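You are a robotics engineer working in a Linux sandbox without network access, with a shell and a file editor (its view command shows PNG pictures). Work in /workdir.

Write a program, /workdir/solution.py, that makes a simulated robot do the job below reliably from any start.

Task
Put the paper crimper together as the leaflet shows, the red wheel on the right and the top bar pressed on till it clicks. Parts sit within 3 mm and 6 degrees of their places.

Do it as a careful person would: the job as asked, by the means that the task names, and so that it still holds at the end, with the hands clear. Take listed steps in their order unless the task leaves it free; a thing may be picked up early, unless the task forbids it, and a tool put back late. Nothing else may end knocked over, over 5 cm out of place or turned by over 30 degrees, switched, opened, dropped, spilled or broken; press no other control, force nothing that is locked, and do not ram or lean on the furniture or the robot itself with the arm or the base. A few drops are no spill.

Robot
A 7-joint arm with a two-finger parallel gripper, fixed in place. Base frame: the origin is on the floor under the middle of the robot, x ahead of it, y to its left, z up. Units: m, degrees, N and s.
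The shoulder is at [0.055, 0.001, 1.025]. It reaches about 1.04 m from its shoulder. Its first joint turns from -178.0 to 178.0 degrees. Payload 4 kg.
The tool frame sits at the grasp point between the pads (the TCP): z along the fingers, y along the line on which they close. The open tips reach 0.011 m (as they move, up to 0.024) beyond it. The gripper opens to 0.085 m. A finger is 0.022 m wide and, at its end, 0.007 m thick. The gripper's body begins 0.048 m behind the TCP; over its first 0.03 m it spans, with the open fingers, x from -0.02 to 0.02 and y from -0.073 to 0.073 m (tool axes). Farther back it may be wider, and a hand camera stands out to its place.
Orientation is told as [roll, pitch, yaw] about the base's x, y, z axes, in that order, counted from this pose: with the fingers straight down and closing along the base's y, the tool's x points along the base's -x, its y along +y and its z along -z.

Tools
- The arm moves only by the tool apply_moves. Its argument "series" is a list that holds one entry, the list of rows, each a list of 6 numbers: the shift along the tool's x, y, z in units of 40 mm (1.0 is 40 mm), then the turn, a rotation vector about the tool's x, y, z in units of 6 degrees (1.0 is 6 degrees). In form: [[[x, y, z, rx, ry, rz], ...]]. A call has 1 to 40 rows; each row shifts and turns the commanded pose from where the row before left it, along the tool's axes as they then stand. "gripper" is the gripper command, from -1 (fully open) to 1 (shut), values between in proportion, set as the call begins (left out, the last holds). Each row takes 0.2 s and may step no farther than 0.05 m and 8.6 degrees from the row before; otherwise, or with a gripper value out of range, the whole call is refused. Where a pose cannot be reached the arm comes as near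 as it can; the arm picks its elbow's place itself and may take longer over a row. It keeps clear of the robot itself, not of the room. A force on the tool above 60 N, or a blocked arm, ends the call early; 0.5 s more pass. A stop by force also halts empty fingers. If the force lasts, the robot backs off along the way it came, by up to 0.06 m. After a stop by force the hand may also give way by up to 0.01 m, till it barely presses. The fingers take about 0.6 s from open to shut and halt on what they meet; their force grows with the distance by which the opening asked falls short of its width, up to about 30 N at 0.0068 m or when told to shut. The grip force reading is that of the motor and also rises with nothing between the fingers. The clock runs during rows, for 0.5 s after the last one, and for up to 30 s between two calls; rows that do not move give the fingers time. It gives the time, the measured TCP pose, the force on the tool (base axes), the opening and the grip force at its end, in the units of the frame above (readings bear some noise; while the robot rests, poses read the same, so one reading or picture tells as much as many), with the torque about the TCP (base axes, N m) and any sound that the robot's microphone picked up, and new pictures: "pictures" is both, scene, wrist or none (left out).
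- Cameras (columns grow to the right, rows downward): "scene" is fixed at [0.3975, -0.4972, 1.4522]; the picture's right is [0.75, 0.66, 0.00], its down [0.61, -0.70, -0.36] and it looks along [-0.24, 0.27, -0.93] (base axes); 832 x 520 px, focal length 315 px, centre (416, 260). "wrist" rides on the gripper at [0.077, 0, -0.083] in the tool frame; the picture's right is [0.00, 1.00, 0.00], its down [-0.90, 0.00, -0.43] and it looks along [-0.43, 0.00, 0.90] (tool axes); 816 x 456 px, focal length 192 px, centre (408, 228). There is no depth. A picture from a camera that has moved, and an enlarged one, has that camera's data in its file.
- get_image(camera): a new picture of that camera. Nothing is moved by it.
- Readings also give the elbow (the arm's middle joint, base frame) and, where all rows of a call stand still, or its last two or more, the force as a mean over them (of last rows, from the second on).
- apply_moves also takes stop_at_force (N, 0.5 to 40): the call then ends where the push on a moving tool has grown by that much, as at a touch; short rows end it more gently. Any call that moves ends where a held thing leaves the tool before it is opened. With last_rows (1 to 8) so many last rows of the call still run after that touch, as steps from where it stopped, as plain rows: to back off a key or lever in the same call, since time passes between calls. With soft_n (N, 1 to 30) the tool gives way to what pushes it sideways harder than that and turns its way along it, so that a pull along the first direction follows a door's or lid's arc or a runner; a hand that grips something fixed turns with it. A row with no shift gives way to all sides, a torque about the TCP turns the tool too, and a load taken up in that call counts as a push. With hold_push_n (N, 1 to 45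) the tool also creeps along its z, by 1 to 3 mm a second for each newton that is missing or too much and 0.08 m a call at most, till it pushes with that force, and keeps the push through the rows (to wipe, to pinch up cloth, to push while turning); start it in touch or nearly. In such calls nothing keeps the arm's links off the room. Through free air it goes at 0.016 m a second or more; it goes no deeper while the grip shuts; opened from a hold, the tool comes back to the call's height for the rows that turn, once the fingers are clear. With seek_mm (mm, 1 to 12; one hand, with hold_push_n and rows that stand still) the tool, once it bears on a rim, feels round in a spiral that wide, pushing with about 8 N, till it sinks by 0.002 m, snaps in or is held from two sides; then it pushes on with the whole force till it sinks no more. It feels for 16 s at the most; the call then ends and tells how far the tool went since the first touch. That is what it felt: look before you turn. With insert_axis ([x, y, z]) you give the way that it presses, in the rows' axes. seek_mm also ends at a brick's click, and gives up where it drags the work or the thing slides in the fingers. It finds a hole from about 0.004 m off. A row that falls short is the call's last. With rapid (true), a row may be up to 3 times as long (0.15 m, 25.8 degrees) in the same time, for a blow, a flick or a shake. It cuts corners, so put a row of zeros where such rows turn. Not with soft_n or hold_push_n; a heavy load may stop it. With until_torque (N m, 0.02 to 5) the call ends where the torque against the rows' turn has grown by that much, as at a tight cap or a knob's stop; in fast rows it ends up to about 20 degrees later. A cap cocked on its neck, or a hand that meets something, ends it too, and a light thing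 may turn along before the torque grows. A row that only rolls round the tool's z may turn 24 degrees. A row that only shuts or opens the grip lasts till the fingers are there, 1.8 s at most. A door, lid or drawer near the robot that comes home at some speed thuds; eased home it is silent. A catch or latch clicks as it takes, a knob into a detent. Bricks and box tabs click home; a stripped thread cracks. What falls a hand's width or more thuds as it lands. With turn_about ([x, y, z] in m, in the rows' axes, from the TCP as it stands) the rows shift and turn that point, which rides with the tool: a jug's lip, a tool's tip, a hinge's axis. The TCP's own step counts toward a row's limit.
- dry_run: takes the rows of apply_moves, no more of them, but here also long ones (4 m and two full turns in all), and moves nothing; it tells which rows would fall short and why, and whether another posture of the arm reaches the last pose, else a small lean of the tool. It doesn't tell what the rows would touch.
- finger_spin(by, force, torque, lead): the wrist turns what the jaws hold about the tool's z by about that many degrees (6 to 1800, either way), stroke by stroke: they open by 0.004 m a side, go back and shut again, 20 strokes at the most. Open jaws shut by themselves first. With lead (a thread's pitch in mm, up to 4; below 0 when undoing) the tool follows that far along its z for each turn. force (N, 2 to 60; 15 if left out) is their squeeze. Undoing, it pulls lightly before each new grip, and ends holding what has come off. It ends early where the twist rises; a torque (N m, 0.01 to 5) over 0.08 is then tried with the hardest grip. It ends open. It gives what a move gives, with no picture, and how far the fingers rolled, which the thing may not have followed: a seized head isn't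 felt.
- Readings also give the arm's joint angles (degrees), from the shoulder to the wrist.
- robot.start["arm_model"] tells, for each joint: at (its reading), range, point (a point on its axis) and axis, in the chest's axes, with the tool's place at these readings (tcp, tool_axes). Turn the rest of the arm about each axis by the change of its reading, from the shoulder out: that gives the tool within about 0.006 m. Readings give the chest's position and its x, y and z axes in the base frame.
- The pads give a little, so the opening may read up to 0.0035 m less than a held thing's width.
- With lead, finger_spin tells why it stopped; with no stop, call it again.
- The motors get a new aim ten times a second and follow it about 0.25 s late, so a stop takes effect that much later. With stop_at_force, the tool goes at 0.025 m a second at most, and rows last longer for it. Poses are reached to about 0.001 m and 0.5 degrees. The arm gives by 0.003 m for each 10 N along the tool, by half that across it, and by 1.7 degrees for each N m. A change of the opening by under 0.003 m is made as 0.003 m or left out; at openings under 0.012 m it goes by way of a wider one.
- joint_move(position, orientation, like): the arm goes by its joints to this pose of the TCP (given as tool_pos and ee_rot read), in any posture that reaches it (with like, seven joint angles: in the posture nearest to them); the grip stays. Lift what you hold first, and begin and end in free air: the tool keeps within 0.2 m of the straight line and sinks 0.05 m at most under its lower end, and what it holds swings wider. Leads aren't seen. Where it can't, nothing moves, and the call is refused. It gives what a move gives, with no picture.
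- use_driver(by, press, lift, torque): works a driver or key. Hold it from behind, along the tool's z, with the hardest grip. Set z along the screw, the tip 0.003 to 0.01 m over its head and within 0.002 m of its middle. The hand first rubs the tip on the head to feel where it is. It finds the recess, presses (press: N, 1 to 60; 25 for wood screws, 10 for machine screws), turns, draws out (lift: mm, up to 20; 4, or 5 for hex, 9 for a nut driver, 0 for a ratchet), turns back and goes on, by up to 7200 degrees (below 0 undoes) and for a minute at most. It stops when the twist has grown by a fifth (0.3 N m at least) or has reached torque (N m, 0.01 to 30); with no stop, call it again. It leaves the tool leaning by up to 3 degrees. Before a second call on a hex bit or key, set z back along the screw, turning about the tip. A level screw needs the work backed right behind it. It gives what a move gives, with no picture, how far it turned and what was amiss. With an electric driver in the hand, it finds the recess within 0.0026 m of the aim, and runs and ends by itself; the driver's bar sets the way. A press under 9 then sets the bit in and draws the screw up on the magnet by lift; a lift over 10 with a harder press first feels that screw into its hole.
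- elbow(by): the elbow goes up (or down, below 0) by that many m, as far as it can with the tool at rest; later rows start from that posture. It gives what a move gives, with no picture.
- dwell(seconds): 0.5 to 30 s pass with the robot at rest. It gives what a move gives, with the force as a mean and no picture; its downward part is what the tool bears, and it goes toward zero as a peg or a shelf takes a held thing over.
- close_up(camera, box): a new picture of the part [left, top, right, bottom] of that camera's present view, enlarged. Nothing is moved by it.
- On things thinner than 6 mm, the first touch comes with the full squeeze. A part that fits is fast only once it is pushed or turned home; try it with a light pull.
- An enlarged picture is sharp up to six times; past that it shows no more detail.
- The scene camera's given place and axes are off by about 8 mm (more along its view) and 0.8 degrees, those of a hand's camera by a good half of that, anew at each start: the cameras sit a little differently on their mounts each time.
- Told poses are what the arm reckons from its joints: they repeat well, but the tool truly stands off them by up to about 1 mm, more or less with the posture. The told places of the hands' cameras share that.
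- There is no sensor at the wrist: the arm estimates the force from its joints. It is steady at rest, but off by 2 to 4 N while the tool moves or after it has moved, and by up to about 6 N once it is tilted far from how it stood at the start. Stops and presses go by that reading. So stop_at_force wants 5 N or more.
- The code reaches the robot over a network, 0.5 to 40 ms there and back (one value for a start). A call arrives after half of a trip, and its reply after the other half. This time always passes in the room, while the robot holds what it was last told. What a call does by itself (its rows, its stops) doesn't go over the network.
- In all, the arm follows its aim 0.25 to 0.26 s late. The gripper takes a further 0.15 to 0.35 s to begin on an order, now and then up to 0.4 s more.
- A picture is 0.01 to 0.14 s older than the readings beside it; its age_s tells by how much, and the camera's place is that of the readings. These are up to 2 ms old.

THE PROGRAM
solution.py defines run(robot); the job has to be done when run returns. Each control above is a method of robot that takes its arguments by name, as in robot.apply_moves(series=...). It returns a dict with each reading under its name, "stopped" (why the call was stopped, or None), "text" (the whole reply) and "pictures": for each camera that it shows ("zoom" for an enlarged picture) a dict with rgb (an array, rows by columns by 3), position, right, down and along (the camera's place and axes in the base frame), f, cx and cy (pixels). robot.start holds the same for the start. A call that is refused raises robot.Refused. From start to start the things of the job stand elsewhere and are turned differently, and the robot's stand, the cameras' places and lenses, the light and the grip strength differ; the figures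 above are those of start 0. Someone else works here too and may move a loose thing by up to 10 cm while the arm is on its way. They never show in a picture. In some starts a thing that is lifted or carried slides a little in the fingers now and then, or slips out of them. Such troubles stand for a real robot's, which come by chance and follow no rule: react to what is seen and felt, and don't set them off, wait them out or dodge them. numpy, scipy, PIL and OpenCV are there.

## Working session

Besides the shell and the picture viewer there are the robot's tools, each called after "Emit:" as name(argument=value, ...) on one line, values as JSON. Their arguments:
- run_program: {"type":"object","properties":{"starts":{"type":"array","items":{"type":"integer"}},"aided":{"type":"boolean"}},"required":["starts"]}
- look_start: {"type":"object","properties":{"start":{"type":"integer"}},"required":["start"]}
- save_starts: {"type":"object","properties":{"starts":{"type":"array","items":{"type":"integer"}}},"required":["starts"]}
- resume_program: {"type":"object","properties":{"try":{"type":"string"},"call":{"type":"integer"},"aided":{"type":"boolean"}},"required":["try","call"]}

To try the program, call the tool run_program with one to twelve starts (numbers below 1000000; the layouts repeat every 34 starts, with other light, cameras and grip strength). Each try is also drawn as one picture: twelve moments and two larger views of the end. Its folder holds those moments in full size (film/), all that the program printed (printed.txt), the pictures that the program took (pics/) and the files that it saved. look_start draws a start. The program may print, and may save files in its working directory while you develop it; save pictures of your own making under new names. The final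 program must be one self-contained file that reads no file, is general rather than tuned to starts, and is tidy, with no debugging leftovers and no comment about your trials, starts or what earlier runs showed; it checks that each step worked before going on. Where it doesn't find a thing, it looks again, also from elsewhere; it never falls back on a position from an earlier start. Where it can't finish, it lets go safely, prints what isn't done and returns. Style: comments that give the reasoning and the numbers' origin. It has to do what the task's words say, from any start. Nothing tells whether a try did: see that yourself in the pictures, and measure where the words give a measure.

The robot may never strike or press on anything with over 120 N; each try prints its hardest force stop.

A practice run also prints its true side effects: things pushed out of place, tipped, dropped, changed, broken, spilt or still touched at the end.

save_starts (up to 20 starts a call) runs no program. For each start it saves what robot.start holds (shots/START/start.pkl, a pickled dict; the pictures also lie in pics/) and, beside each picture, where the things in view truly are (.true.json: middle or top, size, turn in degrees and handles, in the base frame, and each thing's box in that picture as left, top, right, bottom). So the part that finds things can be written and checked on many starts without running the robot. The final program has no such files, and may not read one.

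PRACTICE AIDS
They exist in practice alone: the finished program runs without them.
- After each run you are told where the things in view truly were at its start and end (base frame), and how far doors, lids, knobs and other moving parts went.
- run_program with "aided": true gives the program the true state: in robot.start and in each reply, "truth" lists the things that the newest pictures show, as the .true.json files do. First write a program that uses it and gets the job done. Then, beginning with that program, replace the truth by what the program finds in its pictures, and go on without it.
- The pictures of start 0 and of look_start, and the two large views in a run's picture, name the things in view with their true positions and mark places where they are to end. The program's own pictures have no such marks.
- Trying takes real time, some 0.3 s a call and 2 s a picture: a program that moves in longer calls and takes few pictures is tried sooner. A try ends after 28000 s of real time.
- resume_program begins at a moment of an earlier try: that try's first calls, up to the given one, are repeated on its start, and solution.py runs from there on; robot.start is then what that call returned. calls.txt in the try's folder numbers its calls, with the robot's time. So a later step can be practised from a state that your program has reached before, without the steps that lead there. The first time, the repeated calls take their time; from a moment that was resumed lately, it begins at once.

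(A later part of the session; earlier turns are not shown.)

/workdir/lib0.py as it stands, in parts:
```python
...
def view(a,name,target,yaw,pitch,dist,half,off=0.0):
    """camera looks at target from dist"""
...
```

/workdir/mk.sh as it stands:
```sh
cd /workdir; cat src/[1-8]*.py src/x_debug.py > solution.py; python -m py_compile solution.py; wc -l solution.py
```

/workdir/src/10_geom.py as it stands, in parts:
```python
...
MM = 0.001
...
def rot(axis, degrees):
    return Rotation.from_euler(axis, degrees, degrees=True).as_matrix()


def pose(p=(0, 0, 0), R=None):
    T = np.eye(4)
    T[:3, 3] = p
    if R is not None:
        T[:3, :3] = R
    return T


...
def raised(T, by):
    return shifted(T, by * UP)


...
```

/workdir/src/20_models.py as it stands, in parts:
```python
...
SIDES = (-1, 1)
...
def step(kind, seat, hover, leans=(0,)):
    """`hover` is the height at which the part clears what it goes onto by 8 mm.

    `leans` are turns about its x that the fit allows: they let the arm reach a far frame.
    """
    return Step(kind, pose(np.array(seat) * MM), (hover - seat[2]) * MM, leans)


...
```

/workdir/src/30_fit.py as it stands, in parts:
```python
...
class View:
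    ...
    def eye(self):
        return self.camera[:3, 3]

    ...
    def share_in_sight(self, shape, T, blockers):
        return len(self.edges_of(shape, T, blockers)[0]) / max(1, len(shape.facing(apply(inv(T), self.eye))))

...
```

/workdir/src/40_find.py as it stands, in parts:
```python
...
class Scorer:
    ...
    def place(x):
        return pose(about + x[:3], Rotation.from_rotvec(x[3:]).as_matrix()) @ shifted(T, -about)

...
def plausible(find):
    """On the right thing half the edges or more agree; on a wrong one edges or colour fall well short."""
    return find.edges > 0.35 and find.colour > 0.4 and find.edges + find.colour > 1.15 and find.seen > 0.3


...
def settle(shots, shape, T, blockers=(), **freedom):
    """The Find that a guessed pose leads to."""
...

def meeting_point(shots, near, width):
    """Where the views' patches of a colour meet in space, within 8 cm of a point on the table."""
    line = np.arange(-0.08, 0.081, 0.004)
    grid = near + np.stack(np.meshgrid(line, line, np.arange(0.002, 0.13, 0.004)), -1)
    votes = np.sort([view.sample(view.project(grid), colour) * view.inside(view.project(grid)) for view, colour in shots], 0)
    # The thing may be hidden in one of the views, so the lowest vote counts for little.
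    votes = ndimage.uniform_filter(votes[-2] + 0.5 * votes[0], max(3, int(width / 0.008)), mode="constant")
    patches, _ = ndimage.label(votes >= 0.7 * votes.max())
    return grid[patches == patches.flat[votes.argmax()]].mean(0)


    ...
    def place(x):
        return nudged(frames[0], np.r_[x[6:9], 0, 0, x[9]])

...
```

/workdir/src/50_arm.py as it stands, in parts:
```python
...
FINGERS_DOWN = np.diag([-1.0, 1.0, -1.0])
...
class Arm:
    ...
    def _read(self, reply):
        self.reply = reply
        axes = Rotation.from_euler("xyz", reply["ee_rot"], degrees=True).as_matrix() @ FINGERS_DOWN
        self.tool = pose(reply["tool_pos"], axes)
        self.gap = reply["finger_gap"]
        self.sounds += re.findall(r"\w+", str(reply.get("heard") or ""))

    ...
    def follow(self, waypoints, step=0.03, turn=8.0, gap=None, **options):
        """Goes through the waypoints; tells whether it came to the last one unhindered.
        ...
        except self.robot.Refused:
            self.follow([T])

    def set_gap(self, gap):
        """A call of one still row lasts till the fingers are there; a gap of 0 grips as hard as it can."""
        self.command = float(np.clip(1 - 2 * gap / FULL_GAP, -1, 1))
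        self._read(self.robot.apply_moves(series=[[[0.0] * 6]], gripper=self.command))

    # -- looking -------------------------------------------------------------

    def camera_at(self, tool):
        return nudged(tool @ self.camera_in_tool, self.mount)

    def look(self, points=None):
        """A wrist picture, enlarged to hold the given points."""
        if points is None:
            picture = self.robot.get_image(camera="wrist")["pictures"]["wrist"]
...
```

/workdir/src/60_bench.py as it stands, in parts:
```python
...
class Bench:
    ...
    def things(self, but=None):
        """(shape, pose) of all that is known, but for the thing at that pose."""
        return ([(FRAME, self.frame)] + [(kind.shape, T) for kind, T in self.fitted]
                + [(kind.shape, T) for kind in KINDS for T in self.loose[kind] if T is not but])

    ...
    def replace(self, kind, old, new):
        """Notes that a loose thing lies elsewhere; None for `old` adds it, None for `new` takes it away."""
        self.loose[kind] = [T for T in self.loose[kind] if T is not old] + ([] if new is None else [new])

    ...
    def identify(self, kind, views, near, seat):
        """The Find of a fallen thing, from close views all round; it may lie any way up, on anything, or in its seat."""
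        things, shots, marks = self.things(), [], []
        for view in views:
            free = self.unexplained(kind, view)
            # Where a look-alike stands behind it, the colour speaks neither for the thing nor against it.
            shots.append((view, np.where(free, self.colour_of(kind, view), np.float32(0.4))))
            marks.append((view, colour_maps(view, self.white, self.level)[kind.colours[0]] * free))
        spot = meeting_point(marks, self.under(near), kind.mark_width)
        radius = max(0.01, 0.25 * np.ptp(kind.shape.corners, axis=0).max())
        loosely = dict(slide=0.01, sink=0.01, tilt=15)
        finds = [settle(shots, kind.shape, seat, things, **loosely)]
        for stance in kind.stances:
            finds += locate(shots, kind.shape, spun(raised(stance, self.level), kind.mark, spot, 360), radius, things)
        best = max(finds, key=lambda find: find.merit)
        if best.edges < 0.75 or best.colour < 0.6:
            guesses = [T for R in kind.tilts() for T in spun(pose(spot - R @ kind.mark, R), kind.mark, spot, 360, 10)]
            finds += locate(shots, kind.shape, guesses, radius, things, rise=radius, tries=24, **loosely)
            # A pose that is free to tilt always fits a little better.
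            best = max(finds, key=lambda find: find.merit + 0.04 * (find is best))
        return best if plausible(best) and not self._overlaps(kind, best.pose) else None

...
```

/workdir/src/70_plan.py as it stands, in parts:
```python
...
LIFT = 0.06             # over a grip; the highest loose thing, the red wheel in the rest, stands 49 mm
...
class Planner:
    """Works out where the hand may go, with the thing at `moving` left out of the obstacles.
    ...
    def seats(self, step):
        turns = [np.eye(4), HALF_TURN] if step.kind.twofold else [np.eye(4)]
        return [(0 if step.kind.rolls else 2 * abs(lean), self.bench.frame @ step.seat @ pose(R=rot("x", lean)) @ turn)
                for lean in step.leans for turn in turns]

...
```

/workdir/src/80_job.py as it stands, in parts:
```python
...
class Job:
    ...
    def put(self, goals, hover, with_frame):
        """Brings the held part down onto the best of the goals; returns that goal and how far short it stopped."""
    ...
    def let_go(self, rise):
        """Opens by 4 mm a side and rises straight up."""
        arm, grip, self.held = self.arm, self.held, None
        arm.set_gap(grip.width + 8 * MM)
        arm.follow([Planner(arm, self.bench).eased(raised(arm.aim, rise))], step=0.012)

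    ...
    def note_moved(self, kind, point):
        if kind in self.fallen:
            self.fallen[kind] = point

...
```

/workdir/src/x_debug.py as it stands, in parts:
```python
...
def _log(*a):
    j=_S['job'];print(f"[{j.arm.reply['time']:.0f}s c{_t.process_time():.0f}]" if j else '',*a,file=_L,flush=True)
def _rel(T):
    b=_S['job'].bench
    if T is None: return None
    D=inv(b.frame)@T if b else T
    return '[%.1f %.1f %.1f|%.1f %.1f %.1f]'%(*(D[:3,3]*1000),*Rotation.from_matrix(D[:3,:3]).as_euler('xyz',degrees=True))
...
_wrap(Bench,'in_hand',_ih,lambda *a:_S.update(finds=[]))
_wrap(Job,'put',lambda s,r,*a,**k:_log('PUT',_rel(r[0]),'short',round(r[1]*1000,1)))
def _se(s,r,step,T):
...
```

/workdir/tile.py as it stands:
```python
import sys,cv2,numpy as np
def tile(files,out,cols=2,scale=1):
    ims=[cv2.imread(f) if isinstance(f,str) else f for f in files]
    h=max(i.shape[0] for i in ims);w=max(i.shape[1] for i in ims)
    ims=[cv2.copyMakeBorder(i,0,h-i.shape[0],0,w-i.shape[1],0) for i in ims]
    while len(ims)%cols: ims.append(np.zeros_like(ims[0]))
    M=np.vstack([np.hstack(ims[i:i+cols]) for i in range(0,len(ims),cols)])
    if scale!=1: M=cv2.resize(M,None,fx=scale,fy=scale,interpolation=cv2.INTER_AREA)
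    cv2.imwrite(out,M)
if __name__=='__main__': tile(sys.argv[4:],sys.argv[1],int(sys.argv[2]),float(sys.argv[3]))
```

```bash
cd /workdir; cat src/80_job.py
```

```text
# ---------------------------------------------------------------------------
# The job
# ---------------------------------------------------------------------------

TABLE_HEIGHT = 0.74     # a usual work table; a first guess only, the frame's pictures tell the true height


class Job:
    def __init__(self, robot):
        self.robot = robot
        self.arm = Arm(robot)
        self.bench = None
        self.held = None            # the Grip while a part is in the fingers
        self.fallen = {}            # for kinds that may now lie any way up: where the hand last had one
        self.stale = True           # whether the table has to be looked over again

    # -- getting about -------------------------------------------------------

    def travel(self, goal, gap=None):
        """Takes the hand, and what it holds, through free air to the goal."""
        arm = self.arm
        load = self.held and (self.held.kind.shape, self.held.hold)
        planner = Planner(arm, self.bench)
        way = planner.way(arm.aim, goal, max(arm.gap, gap or 0), load)
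        if way is None:
            raise Setback("no free way")
        if not arm.follow(way, gap=gap):
            raise Setback("stopped on the way")
        # The third joint tells how far the elbow has drifted aside.
        if not self.held and abs(arm.reply["joint angles"][2]) > 30 and planner.room(goal, arm.gap) >= 0.012:
            arm.swing(goal)

    def view_from(self, tool, points):
        """An enlarged picture of the points from about that pose."""
        planner = Planner(self.arm, self.bench)
        for _ in range(20):
            tool = planner.eased(tool)
            if planner.room(tool, FULL_GAP) >= 0.012:
                break
            tool = raised(tool, 0.01)
        self.travel(tool, FULL_GAP)
        return self.arm.look(points)

    # -- the first look round ------------------------------------------------

    def green_spots(self, views):
        """Places at table height that are green in the views, the greenest first.

        Something green at another height falls on a different place in each view.
        """
        line = np.arange(-1, 1, 0.005)
        grid = np.stack([*np.meshgrid(line, line), np.full((len(line), len(line)), TABLE_HEIGHT + 0.02)], -1)
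        votes = 0
        for view in views:
            at = view.project(grid)
            votes = votes + view.sample(at, green(view.rgb)) * view.inside(at)
        radius = np.linalg.norm((grid - self.arm.shoulder)[..., :2], axis=-1)
        return [grid[int(v), int(u)] for u, v in peaks(votes * ((radius > 0.3) & (radius < 0.9)), 16, 25, 3)]

    def find_frame(self):
        """Goes over the frame, and returns the picture of it from there and its pose in that picture."""
        arm = self.arm

        def look_down_on(spot):
            # The fingers stay 0.3 m over the table, higher than the leaflets, and the camera looks back at the spot.
            tool = pose(spot - 0.11 * arm.outward(spot), tool_axes(arm.azimuth(spot) + 180))
            tool[2, 3] = TABLE_HEIGHT + 0.31
            while arm.posture(tool)[0] < 0.02:
                tool = shifted(tool, -0.01 * arm.outward(spot))
            arm.swing(tool)

        def searches():
            yield [View(picture) for picture in self.robot.start["pictures"].values()]
            home = arm.azimuth(arm.tool[:3, 3])
            for turn in (0, 45, 90, -45, -90):
                look_down_on(arm.shoulder + rot("z", np.clip(home + turn, -150, 150)) @ (0.55, 0, 0))
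                yield [arm.look()]

        for views in searches():
            for spot in self.green_spots(views):
                look_down_on(spot)
                view = arm.look(spot + box((-0.15, 0.15), (-0.15, 0.15), (0, 0.02)))
                paint, middle = green(view.rgb), FRAME.corners.mean(0)
                for radius in (0.08, 0.02):
                    # The outline changes with the angle of view, so a wide search is followed by a narrow one.
                    finds = locate([(view, paint)], FRAME, spun(pose(TABLE_HEIGHT * UP), middle, spot, 360), radius, sink=0.01)
                    spot = apply(finds[0].pose, middle) if finds else spot
                if finds and plausible(finds[0]):
                    return view, finds[0].pose
        raise GiveUp("the green frame is not to be seen")

    def measure_frame(self):
        """Looks at the frame from both sides, which tells its pose and how the camera sits on the hand."""
        arm = self.arm
        view, frame = self.find_frame()
        wide = arm.look()
        self.bench = bench = Bench(frame)
        bench.note_edges(wide)
        bench.note_light(wide)
        views, frames = [view], [frame]
        for twist, pitch in ((-70, 25), (0, 5), (70, 25), (40, 0), (-40, 0)):
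            target = apply(bench.frame, (0, -0.02, 0.04))
            tool = arm.viewpoint(target, arm.azimuth(target) + 180 + twist, pitch, 0.23)
            view = self.view_from(tool, apply(bench.frame, FRAME.corners * 1.15))
            finds = locate([(view, green(view.rgb))], FRAME, [bench.frame], 0.025, sink=0.01, tilt=1)
            if finds and plausible(finds[0]):
                views.append(view)
                frames.append(finds[0].pose)
            if len(views) == 4:
                break
        arm.mount, bench.frame, edges = calibrate(views, frames)
        if len(views) < 4 or edges < 0.45:
            raise Setback("the pictures of the frame do not agree")
        wide.camera = nudged(wide.told, arm.mount)
        bench.note_edges(wide)
        return True

    def survey(self, step):
        """Looks over the table, from more and more places till a loose part for that step is found."""
        bench, kind, views, searched = self.bench, step.kind, [], []
        # (across the table, turn of the camera from the back); from either side, the uprights hide little.
        for lookouts in ([(-0.13, 0), (0.13, 0)], [(0, 60), (0, -60)], [(-0.27, 0), (0.27, 0)]):
            for x, turn in lookouts:
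                tool = bench.frame @ pose((x, -0.11, 0.26), tool_axes(turn - 90, 10))
                ground = box((1.3 * x - 0.22, 1.3 * x + 0.22), (-0.21, 0.1), (0, 0.02))
                views.append(self.view_from(tool, apply(bench.frame, ground)))
            bench.take_stock(views)
            if kind in self.fallen or (len(views) > 2 and not bench.loose[kind]):
                self.search_closely(step, searched)
                bench.note_clutter(views)
            if bench.loose[kind]:
                self.stale = False
                return
        raise GiveUp(f"the {kind.name} is not to be found")

    def search_closely(self, step, searched):
        """From afar it can't be told how a fallen part lies: goes round each place where it may be."""
        arm, bench, kind = self.arm, self.bench, step.kind
        last = self.fallen.setdefault(kind, bench.frame[:3, 3])
        spots = [apply(T, kind.mark) for T in bench.loose[kind]] + [last]
        spots += sorted(bench.spots[kind], key=lambda spot: np.linalg.norm(spot - last))[:4]
        bench.loose[kind] = []
        for spot in spots:
            if len(bench.loose[kind]) == bench.wanted(kind) or any(np.hypot(*(spot - at)[:2]) < 0.03 for at in searched):
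                continue
            target = bench.under(spot) + 0.03 * UP
            half = 0.04 + 0.5 * np.ptp(kind.shape.corners, axis=0).max()
            views = [self.view_from(arm.viewpoint(target, arm.azimuth(target) + 180 + twist, 0, 0.2),
                                    target + box((-half, half), (-half, half), (-0.03, 0.05))) for twist in (-100, 0, 100)]
            find = bench.identify(kind, views, target, bench.frame @ step.seat)
            searched.append(spot if find is None else apply(find.pose, kind.mark))
            if find is not None:
                bench.replace(kind, None, find.pose)

    # -- taking and putting --------------------------------------------------

    def sighted(self, kind, T):
        """Where the thing thought to lie at T is seen now, or None; if it is hidden from here, T is trusted."""
        view = self.arm.look(around(kind.shape, T, 0.015))
        find = self.bench.refind(kind, T, view)
        if find is None and view.share_in_sight(kind.shape, T, self.bench.things(but=T)) < 0.5:
            return T
        return find and find.pose

    def take(self, T, grip):
        """Picks up the thing thought to lie at T, looking at it from above and again between the fingers."""
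        arm, bench, kind = self.arm, self.bench, grip.kind
        self.travel(raised(grip.tool, LIFT), grip.gap)
        now = self.sighted(kind, T)
        if now is None:
            raise Setback("the part is gone")
        tool = now @ inv(grip.hold)
        tool[2, 3] = max(tool[2, 3], grip.tool[2, 3] - MM)
        bench.replace(kind, T, now)
        if Planner(arm, bench, now).tightness(tool, grip.gap, LIFT, least=0.5 * MM) == np.inf:
            return False
        arm.follow([raised(tool, LIFT), raised(tool, 0.03)], step=0.015)
        between = self.sighted(kind, now) if arm.follow([tool], step=0.005, stop_at_force=8) else None
        if between is None or distance(between, now) > max((grip.gap - grip.width) / 2, 0.005):
            bench.failed_grips.append(tool)
            arm.follow([raised(tool, LIFT)], step=0.015)
            raise Setback("the fingers did not come down round the part")
        arm.set_gap(0)
        bench.replace(kind, now, None)
        self.held = grip._replace(tool=tool)
        if not self.holding():
            # Whatever is pinched still lies on the table.
            bench.failed_grips.append(tool)
            arm.set_gap(grip.gap)
        if not (self.holding() and arm.follow([raised(tool, LIFT)], step=0.012) and self.holding()):
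            raise Setback("the part was not lifted")
        return True

    def holding(self):
        """The pads give, so the opening reads up to 3.5 mm under the width."""
        return self.held is not None and -4.5 * MM < self.arm.gap - self.held.width < 2.5 * MM

    def measure_hold(self, with_frame):
        """How the part sits in the fingers; the frame is fitted in the same picture, so their errors cancel."""
        arm, bench, shape = self.arm, self.bench, self.held.kind.shape
        points = around(shape, arm.tool @ self.held.hold, 0.012)
        view = arm.look(np.vstack([points, apply(bench.frame, FRAME.corners)]) if with_frame else points)
        find = bench.in_hand(self.held, view)
        if find is None:
            raise Setback("the part is not in the fingers as it should be")
        self.held = self.held._replace(hold=inv(view.tool) @ find.pose)
        if with_frame:
            others = bench.things()[1:] + [(shape, find.pose)]
            frame, edges = fit_lying([view], FRAME, bench.frame, [1.5, 1, 0.7, 0.5], others, slide=MM, spin=0.2, sink=0.3 * MM)
            if edges > 0.45:
                return frame @ inv(bench.frame)
        return np.eye(4)

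    def put(self, goals, hover, with_frame):
        """Brings the held part down onto the best of the goals; returns that goal and how far short it stopped."""
        arm, planner = self.arm, Planner(self.arm, self.bench)
        correction, chosen = np.eye(4), []
        for _ in range(5):
            grip = self.held
            goal = planner.landing(grip.hold, grip.width, chosen, hover)[1]
            kept = goal is not None
            if not kept:
                goal = planner.landing(grip.hold, grip.width, goals, hover)[1]
            if goal is None:
                raise Setback("the part has slid too far in the fingers")
            chosen, tool = [(0, goal)], correction @ goal @ inv(grip.hold)
            if kept and distance(arm.aim, raised(tool, hover)) < 2 * MM and angle_between(arm.aim, tool) < 2:
                break
            if kept:
                arm.follow([raised(tool, hover + 0.006), raised(tool, hover)], step=0.008, turn=4)
            else:
                # The first look is from higher up, in case the part has slid down on the way.
                self.travel(planner.eased(raised(tool, hover + 0.012)))
            if not self.holding():
                raise Setback("the part slipped out")
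            correction = self.measure_hold(with_frame)
        else:
            raise Setback("the part does not keep still in the fingers")
        arm.follow([raised(tool, hover - 0.003)], step=0.005)
        # The arm gives by 3 mm for 10 N, so the aim lies well below the goal.
        arm.follow([raised(tool, -0.008)], step=0.004, stop_at_force=9)
        if not self.holding():
            raise Setback("the part slipped out")
        return correction @ goal, arm.tool[2, 3] - tool[2, 3]

    def let_go(self, rise):
        """Opens by 4 mm a side and rises straight up."""
        arm, grip, self.held = self.arm, self.held, None
        arm.set_gap(grip.width + 8 * MM)
        arm.follow([Planner(arm, self.bench).eased(raised(arm.aim, rise))], step=0.012)

    def lay_aside(self, step, T):
        """Moves a part that cannot go straight in from where it lies, or is in the way."""
        arm, kind, planner = self.arm, step.kind, Planner(self.arm, self.bench, T)
        plan = planner.elsewhere(step, T) if planner.toppling(kind, T) is None else None
        if plan is not None:
            if self.take(T, plan[0]):
                place, _ = self.put([(0, plan[1])], 0.02, with_frame=False)
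                self.let_go(LIFT)
                self.bench.replace(kind, None, place)
                self.note_moved(kind, place[:3, 3])
            return
        plan = planner.push(kind, T)
        if plan is None:
            raise Setback(f"there is no way to take the {kind.name}")
        behind, gap, end = plan
        self.travel(raised(behind, LIFT), gap)
        if self.sighted(kind, T) is None:
            raise Setback("the part is gone")
        if arm.follow([behind], step=0.005, stop_at_force=8):
            arm.follow([end], step=0.005, stop_at_force=12)
        # The tips draw back a little first, so as not to brush the part as they rise.
        back = shifted(arm.aim, 0.003 * unit(behind[:3, 3] - end[:3, 3]))
        arm.follow([back, raised(back, LIFT)], step=0.012)
        self.note_moved(kind, T[:3, 3] + (end - behind)[:3, 3])
        self.stale = True

    def note_moved(self, kind, point):
        if kind in self.fallen:
            self.fallen[kind] = point

    # -- the leaflet's steps -------------------------------------------------

    def in_the_way(self, step):
        """A loose part beside the frame that the red wheel would come down on or shut in, with its step; or None."""
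        wheel = apply(self.bench.frame @ step.seat, step.kind.shape.skin)
        for other in STEPS[1:] if step.kind is RED_ROLLER else ():
            for T in self.bench.loose[other.kind]:
                apart = cKDTree(wheel[:, :2]).query(apply(T, other.kind.shape.skin)[:, :2])[0].min()
                if apart < 0.04:
                    planner = Planner(self.arm, self.bench, T)
                    planner.obstacles = np.vstack([planner.obstacles, wheel])
                    if apart < 0.005 or not planner.open_grips(other.kind, T):
                        return other, T
        return None

    def in_place(self, step, T, allowed):
        """Whether a part at T is in its seat, by that share of the 3 mm and 6 degrees that the task allows."""
        seat = self.bench.frame @ step.seat
        if step.kind.twofold and T[:3, 0] @ seat[:3, 0] < 0:
            seat = seat @ HALF_TURN
        # How a roller is turned about its own axis does not matter.
        askew = np.degrees(np.linalg.norm(T[:3, 0] - seat[:3, 0])) if step.kind.rolls else angle_between(T, seat)
        return distance(T, seat) < allowed * 3 * MM and askew < allowed * 6

    def seated(self, step, T):
        """Looks whether the part just left at T is still there and sits well."""
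        bench, kind = self.bench, step.kind
        view = self.arm.look(around(kind.shape, T, 0.015))
        find = settle([(view, bench.colour_of(kind, view))], kind.shape, T, bench.things(), slide=MM, spin=1, sink=MM, tilt=1)
        return plausible(find) and self.in_place(step, find.pose, 0.7)

    def clicked(self):
        """The bar snaps as it goes home, and pops if it is pulled off again."""
        latch = [sound for sound in self.arm.sounds if sound.startswith(("snap", "click", "pop"))]
        return bool(latch) and not latch[-1].startswith("pop")

    def press(self, T):
        """Presses the bar lying at T with the shut fingertips till it clicks; push fits take 30 N at most."""
        arm, planner = self.arm, Planner(self.arm, self.bench)
        if distance(arm.aim, T) > 0.1:
            # The bar was found on its pins, not just put there.
            self.travel(raised(next((grip.tool for grip in planner.grips(BAR, T)), arm.aim), 0.04))
        for along, force in ((0, 32), (0, 40), (-0.035, 40), (0.035, 40)):
            if self.clicked():
                break
            tool = pose(apply(T, (along, 0, 0.012)) - tip_reach(0) * arm.aim[:3, 2], arm.aim[:3, :3])
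            arm.follow([raised(tool, 0.016)], step=0.012, gap=0)
            arm.set_gap(0)
            # Short rows, since the stop comes a quarter of a second late; arm and stand give by up to 0.7 mm for each N.
            arm.follow([raised(tool, -0.03)], step=0.0015, stop_at_force=force)
            arm.follow([raised(tool, 0.02)], step=0.008)
        arm.follow([planner.eased(raised(arm.aim, 0.025))], step=0.012, gap=FULL_GAP)

    def bring(self, step):
        """One move toward the step: clearing the way, turning the part, or putting it in; then returns its pose."""
        arm, bench, kind = self.arm, self.bench, step.kind
        if self.in_the_way(step):
            return self.lay_aside(*self.in_the_way(step))
        plans = [(Planner(arm, bench, T).straight_in(step, T), T) for T in bench.loose[kind]]
        grip, T = min(plans, key=lambda plan: plan[0].cost if plan[0] else np.inf)
        if grip is None:
            return self.lay_aside(step, T)
        if not self.take(T, grip):
            return None
        for _ in range(3):
            seat, short = self.put(Planner(arm, bench).seats(step), step.hover, with_frame=True)
            # Caught on top, a part stops 8 mm under its hover; 3 mm farther down it is past the chamfers.
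            if short < min(step.hover - 0.011, 0.008):
                self.let_go(max(step.hover, 0.04))
                return seat
            arm.follow([raised(arm.aim, step.hover - short)], step=0.01)
        raise Setback("the part does not go in")

    def try_step(self, step):
        """Tells whether the step is done after one more move."""
        arm, bench, kind = self.arm, self.bench, step.kind
        if self.stale or not bench.loose[kind]:
            self.survey(step)
        T = next((T for T in bench.loose[kind] if self.in_place(step, T, 0.85)), None)
        if T is None:
            T = self.bring(step)
            if T is None:
                return False
            if not self.seated(step, T):
                self.fallen[kind] = T[:3, 3]
                raise Setback("the part does not sit")
        if kind is BAR:
            self.press(T)
            if not self.clicked():
                raise GiveUp("the top bar lies on its pins but has not clicked")
        bench.replace(kind, T, None)
        bench.fitted.append((kind, T))
        return True

    def recover(self):
        """Puts back what is still in the fingers, lifts the hand clear, and forgets where the loose things lay."""
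        arm = self.arm
        if self.bench is None:
            return
        if self.held:
            kind = self.held.kind
            if arm.command == 1:
                arm.set_gap(0)
            if arm.command == 1 and arm.gap > 3 * MM:
                self.put_back()
            self.held, self.fallen[kind] = None, arm.tool[:3, 3]
        rise = max(0, self.bench.level + 0.14 - arm.aim[2, 3])
        arm.follow([Planner(arm, self.bench).eased(raised(arm.aim, rise))], step=0.012)
        self.stale = True

    def put_back(self):
        """Lowers the held part where it was taken, till it touches."""
        arm, grip = self.arm, self.held
        try:
            self.travel(raised(grip.tool, LIFT))
        except Setback:
            if arm.gap < 3 * MM:
                return
        arm.follow([raised(arm.aim, grip.tool[2, 3] - arm.aim[2, 3] - 0.004)], step=0.004, stop_at_force=7)
        self.held = grip._replace(width=arm.gap + 2 * MM)
        self.let_go(LIFT)

    def persist(self, action, tries):
        """Repeats the action till it says that it is done; an upside-down block takes four goes without any mishap."""
        why = "no try got it in"
        for _ in range(tries):
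            try:
                if action():
                    return
            except Setback as setback:
                why = setback
                self.recover()
        raise GiveUp(why)

    def work(self):
        self.persist(self.measure_frame, 2)
        for step in STEPS:
            self.persist(functools.partial(self.try_step, step), 14)


def run(robot):
    job = Job(robot)
    try:
        job.work()
    except (GiveUp, robot.Refused) as why:
        with contextlib.suppress(robot.Refused):
            job.recover()
        left = STEPS[len(job.bench.fitted) if job.bench else 0:]
        print(f"Not finished: {why}. Not fitted: {', '.join(step.kind.name for step in left)}.")
    else:
        print("The crimper is put together, and the top bar has clicked.")
```

```bash
cd /workdir; cat dev.py t17.py t16.py t14.py; ls runs | tail -30; ls runs/*/k*_ident.pkl
```

```text
import glob,pickle,json,time,sys
for f in sorted(glob.glob('/workdir/src/[1-8]*.py')): exec(open(f).read())
from tile import tile
np.set_printoptions(precision=3,suppress=True,linewidth=200)
def draw(v,items,up=1,blockers=()):
    im=np.ascontiguousarray(np.clip(v.rgb[:,:,::-1],0,255).astype(np.uint8))
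    if up!=1: im=cv2.resize(im,None,fx=up,fy=up,interpolation=cv2.INTER_CUBIC)
    for S,T in items:
        i,at,n=v.edges_of(S,T,blockers)
        for u in at:
            u=np.round((u+0.5)*up-0.5).astype(int)
            if 0<=u[0]<im.shape[1] and 0<=u[1]<im.shape[0]: im[u[1],u[0]]=(255,0,255)
    return im
def truth(s):
    out={}
    for f in glob.glob(f'/workdir/shots/{s%34}/pics/*.true.json'):
        for t in json.load(open(f))['things']: out[(t['name'],tuple(t['centre']))]=t
    return list(out.values())
BYNAME={k.name:k for k in KINDS}
def load(f):
    d=pickle.load(open(f,'rb'));b=Bench(d['frame']);b.white=d['white'];b.edges=d['edges'];b.clutter=d['clutter']
    if 'leaflets' in d: b.leaflets=d['leaflets']
    else:
        b.edges={k:pose(a,rot('z',heading(o))) for k,(a,o) in b.edges.items()};b.leaflets=b.edges.pop(90)@pose((0,-.45,0),rot('z',-90))
    b.loose={BYNAME[k]:v for k,v in d['loose'].items()};b.fitted=[(BYNAME[k],T) for k,T in d['fitted']]
    vs=[]
    for q,m,t,g in d['views']:
        q=dict(q);q['rgb']=cv2.imdecode(q['png'],1);v=View(q,m,t,g);v.raw=q['rgb'];vs.append(v)
    d['bench']=b;d['v']=vs
    if 'kind' in d: d['kind']=BYNAME[d['kind']]
    if 'grip' in d: d['grip']=Grip(*d['grip'])._replace(kind=d['kind']) if len(d['grip'])==6 else Grip(d['grip'][0],d['kind'],*d['grip'][1:])
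    return d
def rel(b,T):
    D=inv(b.frame)@T
    return '[%.1f %.1f %.1f|%.1f %.1f %.1f]'%(*(D[:3,3]*1000),*Rotation.from_matrix(D[:3,:3]).as_euler('xyz',degrees=True))
import warnings;warnings.filterwarnings('ignore')
exec(open('dev.py').read())
names={'plain roller':'plain fluted roller'}
os_=settle;F=[]
def settle(*a,**k):
    f=os_(*a,**k);F.append(f);return f
for f in sys.argv[1:]:
    d=load(f);b=d['bench'];kind=d['kind'];F.clear()
    t0=time.time();r=b.identify(kind,d['v'],d['near'],d['seat'])
    best=r or max(F,key=lambda f:f.merit);c=apply(best.pose,(kind.shape.corners.min(0)+kind.shape.corners.max(0))/2)
    e=[(round(np.linalg.norm(np.array(t['centre'])-c)*1000),t['tilt']) for t in d['truth'] or [] if t['name']==names.get(kind.name,kind.name)]
    print(f[5:-10],kind.name[:5],'OK' if r else 'none',np.round(best[:4],2),rel(b,best.pose),e,f'{time.time()-t0:.0f}s',flush=True)
exec(open('dev.py').read())
def pic(f):
    d=json.load(open(f+'.json'));d['rgb']=cv2.imread(f+'.png')[:,:,::-1];return d
for run in sys.argv[1:]:
    fs=sorted(glob.glob(run+'/k*stock*'))
    if not fs: continue
    s=int(run.split('start')[1]);d=load(fs[0]);b0=d['bench'];b=Bench(b0.frame);b.white=b0.white
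    v=d['v'][0];cit=inv(v.tool)@v.told;mount=difference(v.told,v.camera)
    p=pic(sorted(glob.glob(run+'/pics/*wrist.png'))[1][:-4]);w=View(p,mount);w=View(p,mount,w.told@inv(cit),0.085)
    E=lambda:('%.0f %.0f %.0f'%(*apply(inv(b.frame),b.leaflets[:3,3])[:2]*1000,heading(b.leaflets[:3,0])-heading(b.frame[:3,0])),[int(distance(b.frame,a)*1000) for a in b.edges.values()])
    b.note_edges(w);e0=E();log=[];od=b._detect
    def det(kind,*a):
        for f in od(kind,*a): log.append((kind,f));yield f
    b._detect=det;b.take_stock(d['v'])
    L=[t for t in truth(s) if t['name']=='crimper leaflet'];tl=''
    if L: T=pose(L[0]['centre'],rot('z',L[0]['yaw']))@pose((.21,-.0825,0));tl='true %.0f %.0f'%tuple(apply(inv(b.frame),T[:3,3])[:2]*1000)
    print(s,*e0,*E(),tl,' '.join('%s%.0f/%.0f'%(k.name[:2],f.edges*100,f.colour*100) for k in KINDS for T in b.loose[k] for kk,f in log if f.pose is T),len(b.clutter))
exec(open('t13.py').read().split("if __name__")[0])
rng=np.random.default_rng(int(sys.argv[1]));ki=int(sys.argv[2]);N=int(sys.argv[3])
res=collections.Counter()
for n in range(N):
    s=int(rng.choice([0,1,2,3,4,5,6,7,8,9,11]));j=mkjob(s);b=j.bench
    step=STEPS[ki];kind=step.kind
    for st in STEPS[:ki]:
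        b.loose[st.kind]=b.loose[st.kind][1:];b.fitted.append((st.kind,b.frame@st.seat))
    T0=b.loose[kind][0];b.replace(kind,T0,None)
    while True:
        S=[S for S in kind.stances if S is not IN_REST];si=rng.integers(len(S));S=S[si]
        c=T0[:3,3]*(1,1,0)+b.level*UP if rng.random()<0.5 else b.frame[:3,3]
        T=pose(c+np.r_[rng.uniform(-.11,.11,2),0],rot('z',rng.uniform(0,360)))@S
        q=apply(inv(b.frame)@T,kind.shape.skin)
        if kind is BLOCK and np.all((abs(q[:,0])<70)&(q[:,1]<.044)&(q[:,1]>-.082)&(abs(q[:,0])<.07)): T=raised(T,0.0082)
        pts=apply(T,kind.shape.skin)
        if b.margin(pts*(1,1,0)+b.level*UP).min()>0.002 and all(sh.clearance(apply(inv(U),pts),0.003)>0.0001 for sh,U in b.things()) and kind.shape.clearance(apply(inv(T),b.obstacles()),.003)>0: break
    b.replace(kind,None,T);o=[];t0=time.time();first=rel(b,T)
    for _ in range(6):
        p=Planner(j.arm,b,T)
        if p.straight_in(step,T): o.append('in');break
        plan=p.elsewhere(step,T) if p.toppling(kind,T) is None else None
        if plan: o.append('aside');U=plan[1]
        else:
            plan=p.push(kind,T)
            if not plan: o.append('FAIL');break
            o.append('push');d=(plan[2]-plan[0])[:3,3];U=shifted(T,d-0.004*unit(d));d=p.toppling(kind,T)
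            if d is not None:
                o[-1]='topple';foot=b.under(T[:3,3]);R=Rotation.from_rotvec(np.pi/2*np.cross(UP,d)).as_matrix();U=pose(foot-R@foot,R)@T
        b.replace(kind,T,U);T=U
    res[(int(si),' '.join(o))]+=1
    if o[-1]!='in' or time.time()-t0>40: print(s,si,first,o,rel(b,T),f'{time.time()-t0:.0f}s',flush=True)
print(kind.name,sorted(res.items()))
010_start6
010_start7
010_start8
010_start9
011_start2
011_start7
012_start0
012_start2
012_start7
013_start2
014_start2
015_start0
015_start1
015_start3
015_start4
015_start5
015_start6
016_start1
016_start11
016_start13
016_start16
016_start23
016_start25
016_start28
016_start3
016_start5
016_start6
016_start8
016_start9
017_start13
runs/016_start1/k39_ident.pkl
runs/016_start13/k40_ident.pkl
runs/016_start25/k07_ident.pkl
runs/016_start25/k10_ident.pkl
runs/016_start28/k42_ident.pkl
runs/016_start28/k45_ident.pkl
runs/016_start28/k48_ident.pkl
runs/016_start28/k51_ident.pkl
runs/016_start8/k34_ident.pkl
runs/016_start8/k42_ident.pkl
runs/016_start9/k33_ident.pkl
runs/016_start9/k40_ident.pkl
runs/016_start9/k43_ident.pkl
runs/016_start9/k46_ident.pkl
runs/016_start9/k49_ident.pkl
runs/016_start9/k52_ident.pkl
runs/016_start9/k55_ident.pkl
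```

```bash
cd /workdir; python - <<'E'
import re
p='src/40_find.py';s=open(p).read()
s=s.replace('''def meeting_point(''','''def polish(shots, shape, find, blockers, **freedom):
    """A fit can stick end for end, or some millimetres off along its long edges: starts it anew from such poses."""
    middle = shape.spheres[0][0]
    flips = [pose(middle - rot(axis, 180) @ middle, rot(axis, 180)) for axis in "xyz"]
    shifts = [pose(side * 0.006 * axis) for axis in np.eye(3) for side in SIDES]
    for changes in (shifts, flips, shifts):
        find = max([find] + [settle(shots, shape, find.pose @ change, blockers, **freedom) for change in changes],
                   key=lambda other: other.merit)
    return find


def meeting_point(''')
open(p,'w').write(s)
p='src/60_bench.py';s=open(p).read()
s=s.replace('''            # A pose that is free to tilt always fits a little better.
            best = max(finds, key=lambda find: find.merit + 0.04 * (find is best))
        return best if plausible(best) and''','''            finds += [polish(shots, kind.shape, find, things, **loosely) for find in sorted(finds, key=lambda find: -find.merit)[:4]]
            # A pose that is free to tilt always fits a little better.
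            best = max(finds, key=lambda find: find.merit + 0.04 * (find is best))
        # From so near and from three sides, more edges agree than from afar.
        return best if plausible(best) and best.edges > 0.5 and''')
open(p,'w').write(s)
E
export OMP_NUM_THREADS=1; F=$(ls runs/*/k*_ident.pkl); (python t17.py $(echo $F | cut -d' ' -f1-8) > /tmp/a.txt 2>&1 & python t17.py $(echo $F | cut -d' ' -f9-) > /tmp/b.txt 2>&1; wait); cat /tmp/a.txt /tmp/b.txt
```

```text
016_start1/k39 top b OK [1.65 0.85 1.   1.  ] [208.9 13.6 0.7|0.3 -0.0 8.7] [(1, 0)] 34s
016_start13/k40 top b OK [1.58 0.78 0.99 1.  ] [233.3 -42.6 0.1|-0.0 -0.0 -178.1] [(1, 0)] 4s
016_start25/k07 red-w none [0.97 0.31 0.72 1.  ] [-88.0 101.3 -42.8|166.6 -41.2 -14.5] [(226, 90)] 22s
016_start25/k10 red-w OK [1.43 0.71 0.84 1.  ] [-259.6 -38.5 26.8|-13.0 0.6 -10.3] [(3, 90)] 20s
016_start28/k42 top b none [1.15 0.48 0.78 0.93] [11.1 42.8 17.4|89.6 -24.7 -174.1] [(263, 0)] 37s
016_start28/k45 top b none [1.07 0.43 0.75 0.89] [4.3 51.8 25.7|-91.7 -7.3 175.1] [(270, 0)] 39s
016_start28/k48 top b none [0.98 0.4  0.62 0.89] [4.0 44.9 8.4|-90.0 0.9 -21.4] [(267, 0)] 39s
016_start28/k51 top b none [1.05 0.36 0.84 0.91] [0.8 38.4 52.0|-118.4 -23.7 -174.5] [(279, 0)] 41s
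016_start8/k34 feed  OK [1.65 0.86 0.98 1.  ] [267.4 -36.0 -0.7|0.0 -0.0 -130.6] [(1, 0)] 6s
016_start8/k42 feed  OK [1.67 0.88 0.98 1.  ] [268.2 -34.5 -0.5|0.0 -0.0 -130.4] [(1, 0)] 6s
016_start9/k33 feed  OK [1.65 0.86 0.98 1.  ] [198.0 -79.1 -1.2|-0.0 0.0 32.2] [(0, 0)] 5s
016_start9/k40 feed  OK [1.28 0.53 0.91 1.  ] [-479.6 -22.3 20.2|175.9 0.1 -90.2] [(478, 90)] 56s
016_start9/k43 feed  OK [1.37 0.76 0.8  0.71] [-0.8 -28.5 31.5|-86.1 -0.0 5.0] [(2, 90)] 58s
016_start9/k46 feed  OK [1.51 0.88 0.84 0.7 ] [-0.4 -30.1 31.7|-89.6 -0.2 4.9] [(2, 90)] 61s
016_start9/k49 feed  OK [1.4  0.77 0.84 0.7 ] [-1.1 -30.4 32.0|-90.3 0.2 4.6] [(1, 90)] 61s
016_start9/k52 feed  none [1.11 0.35 0.91 1.  ] [-398.7 -117.5 6.6|107.3 3.6 -1.4] [(412, 90)] 54s
016_start9/k55 feed  none [1.24 0.48 0.92 1.  ] [-479.0 -20.2 14.1|-178.6 0.0 -89.9] [(477, 90)] 58s
```

```bash
cd /workdir; sed -i 's/best.edges > 0.5 and/best.edges > 0.6 and/' src/60_bench.py; ls runs/016_start9/ | grep -E "d(3[3-9]|4[0-6])"; python tile.py v/a.png 3 0.6 runs/016_start9/d3[89]_ident.jpg runs/016_start9/d40_ident.jpg runs/016_start9/d4[1-3]_ident.jpg;  export OMP_NUM_THREADS=1; python t16.py runs/016_*
```

```text
d33_ident.jpg
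d34_refind.jpg
d35_refind.jpg
d36_stock.jpg
d37_stock.jpg
d38_ident.jpg
d39_ident.jpg
d40_ident.jpg
d41_ident.jpg
d42_ident.jpg
d43_ident.jpg
d44_ident.jpg
d45_ident.jpg
d46_ident.jpg
1 450 69 0 [200, 445] 234 71 0 [200, 445]  re48/93 pl70/91 ro49/92 fe98/97 be95/76 be82/51 to90/100 524
11 240 68 1 [200, 445] 231 68 1 [200, 448] true 209 66 re63/90 pl53/92 ro67/88 fe81/94 be92/80 be83/75 to79/100 488
13 174 80 8 [200, 445] 174 82 8 [200, 448]  re44/88 pl57/87 fe77/96 be93/75 be92/75 to73/100 604
23 222 76 1 [200, 448] 219 80 1 [200, 445]  re46/90 pl43/92 ro51/86 fe90/95 be98/68 be92/77 to97/100 496
25 285 69 0 [200, 445] 336 71 0 [200, 445]  re41/91 pl75/93 ro66/90 fe80/95 be89/70 be82/67 to54/100 540
28 162 51 1 [200, 448] 165 55 1 [200, 448]  re53/88 pl73/94 ro50/90 fe96/96 be96/86 be96/73 to97/100 532
3 450 73 1 [200, 463] 222 72 1 [200, 463, 446] true 195 64 re51/92 pl53/88 ro62/89 fe85/96 be100/71 be86/78 to59/100 192
5 450 45 -2 [199, 447] 237 51 -2 [199, 447]  re50/89 pl62/87 ro63/92 fe84/94 be84/84 be66/67 to82/100 508
6 285 77 0 [197, 447] 285 79 0 [197, 446] true 255 75 re64/86 pl74/93 ro69/94 fe77/95 be99/67 be77/74 to82/99 516
8 213 51 -2 [200, 445] 217 59 -2 [200, 446]  re46/93 pl47/93 ro66/90 fe87/97 be87/80 be79/62 to95/98 532
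9 249 46 -3 [199, 447] 243 42 -3 [199, 447]  re67/92 pl45/95 ro66/89 fe77/96 be97/78 be91/60 to93/98 544
```

View /workdir/v/a.png

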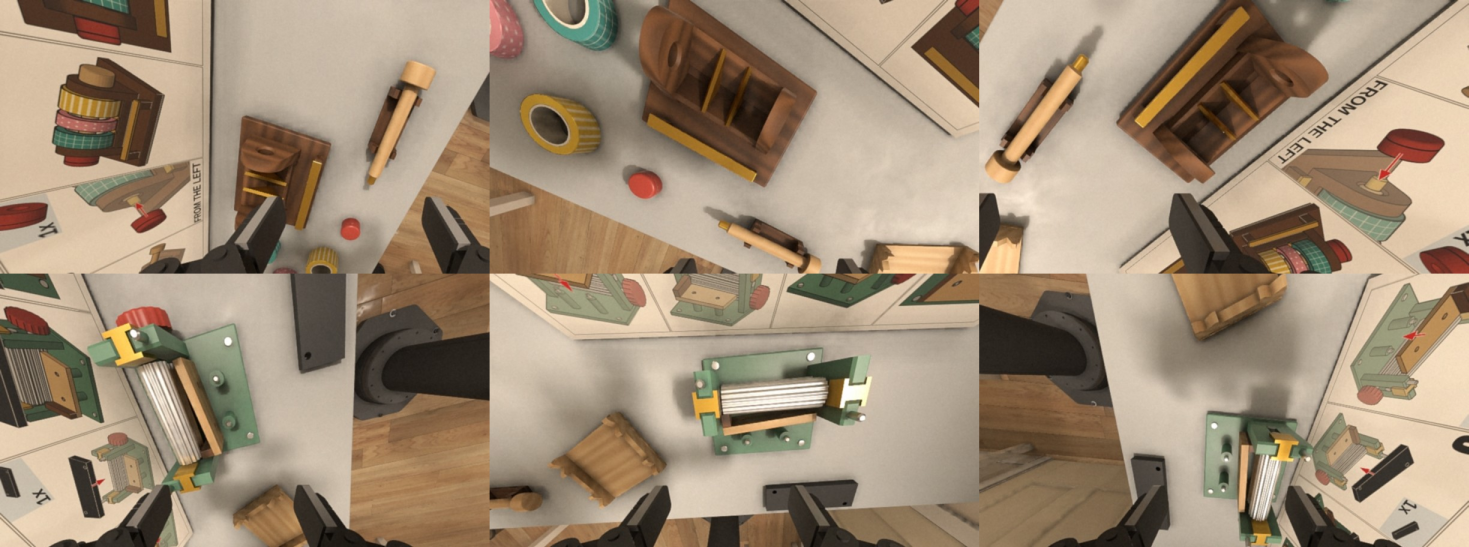

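```bash
cd /workdir; python - <<'E'
p='src/50_arm.py';s=open(p).read()
s=s.replace('''    # -- looking ------''','''    def feel_in(self):
        """Pushes straight down with 10 N and feels round in a 3 mm spiral till what is held sinks."""
        self._read(self.robot.apply_moves(series=[[[0.0] * 6] * 2], hold_push_n=10, seek_mm=3,
                                          insert_axis=(-self.aim[2, :3]).tolist()))
        self.aim = self.tool.copy()

    # -- looking ------''')
open(p,'w').write(s)
p='src/80_job.py';s=open(p).read()
def rep(a,b):
    global s
    assert s.count(a)==1,(a,s.count(a));s=s.replace(a,b)
rep('''        self.stale = True           # whether''','''        self.missed = []            # a kind for each time that one was not where it had been seen
        self.stale = True           # whether''')
rep("(-0.21, 0.1), (0, 0.02))","(-0.21, 0.14), (0, 0.02))")
rep('''        if find is None and view.share_in_sight(kind.shape, T, self.bench.things(but=T)) < 0.5:
            return T
        return find and find.pose
''','''        if find is not None:
            return find.pose
        if view.share_in_sight(kind.shape, T, self.bench.things(but=T)) < 0.5:
            return T
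        # Once, someone may have moved it; a second time, something else may have been taken for it from afar.
        if kind in self.missed:
            self.fallen.setdefault(kind, T[:3, 3])
        self.missed.append(kind)
        return None
''')
rep('''onto the best of the goals; returns that goal and how far short it stopped."""''','''onto the best of the goals, till it touches; returns that goal."""''')
rep('''        return correction @ goal, arm.tool[2, 3] - tool[2, 3]
''','''        return correction @ goal

    def short_of(self, goal):
        """How far the held part is still above the goal."""
        return (self.arm.tool @ self.held.hold)[2, 3] - goal[2, 3]
''')
rep('''                place, _ = self.put([(0, plan[1])], 0.02, with_frame=False)
                self.let_go(LIFT)
                self.bench.replace(kind, None, place)
                self.note_moved(kind, place[:3, 3])
''','''                # Should the part have slid up between the pads, the tips meet the table a little before it does.
                self.put([(5 * up, raised(plan[1], up * MM)) for up in (0, 2, 4, 6)], 0.02, with_frame=False)
                self.let_go(LIFT)
                self.bench.replace(kind, None, plan[1])
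                self.note_moved(kind, plan[1][:3, 3])
''')
rep('''        for _ in range(3):
            seat, short = self.put(Planner(arm, bench).seats(step), step.hover, with_frame=True)
            # Caught on top, a part stops 8 mm under its hover; 3 mm farther down it is past the chamfers.
            if short < min(step.hover - 0.011, 0.008):
                self.let_go(max(step.hover, 0.04))
                return seat
            arm.follow([raised(arm.aim, step.hover - short)], step=0.01)
''','''        # Caught on top, a part stops 8 mm under its hover; 3 mm farther down it is past the chamfers.
        caught = min(step.hover - 0.011, 0.008)
        for _ in range(3):
            seat = self.put(Planner(arm, bench).seats(step), step.hover, with_frame=True)
            if self.short_of(seat) >= caught:
                arm.feel_in()
            if self.short_of(seat) < caught:
                self.let_go(max(step.hover, 0.04))
                return seat
            arm.follow([raised(arm.aim, step.hover - self.short_of(seat))], step=0.01)
''')
open(p,'w').write(s)
p='src/x_debug.py';s=open(p).read()
rep("_log('PUT',_rel(r[0]),'short',round(r[1]*1000,1)))","_log('PUT',_rel(r),'short',round(s.short_of(r)*1000,1)))\n_wrap(Arm,'feel_in',lambda s,r:(_log('FEEL',_rel(s.tool@pose(R=FINGERS_DOWN)),s.reply['stopped']),_S['sum'].append('feel')))")
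open(p,'w').write(s)
E
sh mk.sh; cat t13.py | head -30
```

```text
2022 solution.py
exec(open('dev.py').read())
import types
def mkjob(s,f=None):
    st=pickle.load(open(f'shots/{s%34}/start.pkl','rb'))
    j=Job(types.SimpleNamespace(start=st));j.bench=load(f or f'lay/{s}.pkl')['bench'];return j
def g2s(j,kind,T,g):
    p=Planner(j.arm,j.bench,T)
    return f'c{g.cost:.0f} p{np.degrees(np.arcsin(g.tool[2,0])):.0f} r{p.room(g.tool,g.gap)*1000:.0f}'+(f' s{(g.gap-g.width)*500:.0f}' if g.gap-g.width<0.015 else '')
def sim(s):
    j=mkjob(s);b=j.bench;o=[];t0=time.time()
    def aside(step,T):
        p=Planner(j.arm,b,T);plan=p.elsewhere(step,T)
        if plan: o.append(f'ASIDE {step.kind.name[:5]} {g2s(j,step.kind,T,plan[0])}');b.replace(step.kind,T,plan[1]);return True
        plan=p.push(step.kind,T)
        if plan: o.append(f'PUSH {step.kind.name[:5]}');b.replace(step.kind,T,shifted(T,(plan[2]-plan[0])[:3,3]*0.8));return True
        o.append(f'FAIL {step.kind.name[:5]} {rel(b,T)}');b.replace(step.kind,T,None);return False
    for step in STEPS:
        kind=step.kind
        for _ in range(5):
            if not b.loose[kind]: o.append('-');break
            w=j.in_the_way(step)
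            if w: aside(*w);continue
            plans=[(Planner(j.arm,b,T).straight_in(step,T),T) for T in b.loose[kind]]
            g,T=min(plans,key=lambda p:p[0].cost if p[0] else np.inf)
            if g is None:
                if not aside(step,T): break
                continue
            o.append(g2s(j,kind,T,g));b.replace(kind,T,None);break
        b.fitted.append((kind,b.frame@step.seat))
    print(s,' | '.join(o),f'{time.time()-t0:.0f}s')
```

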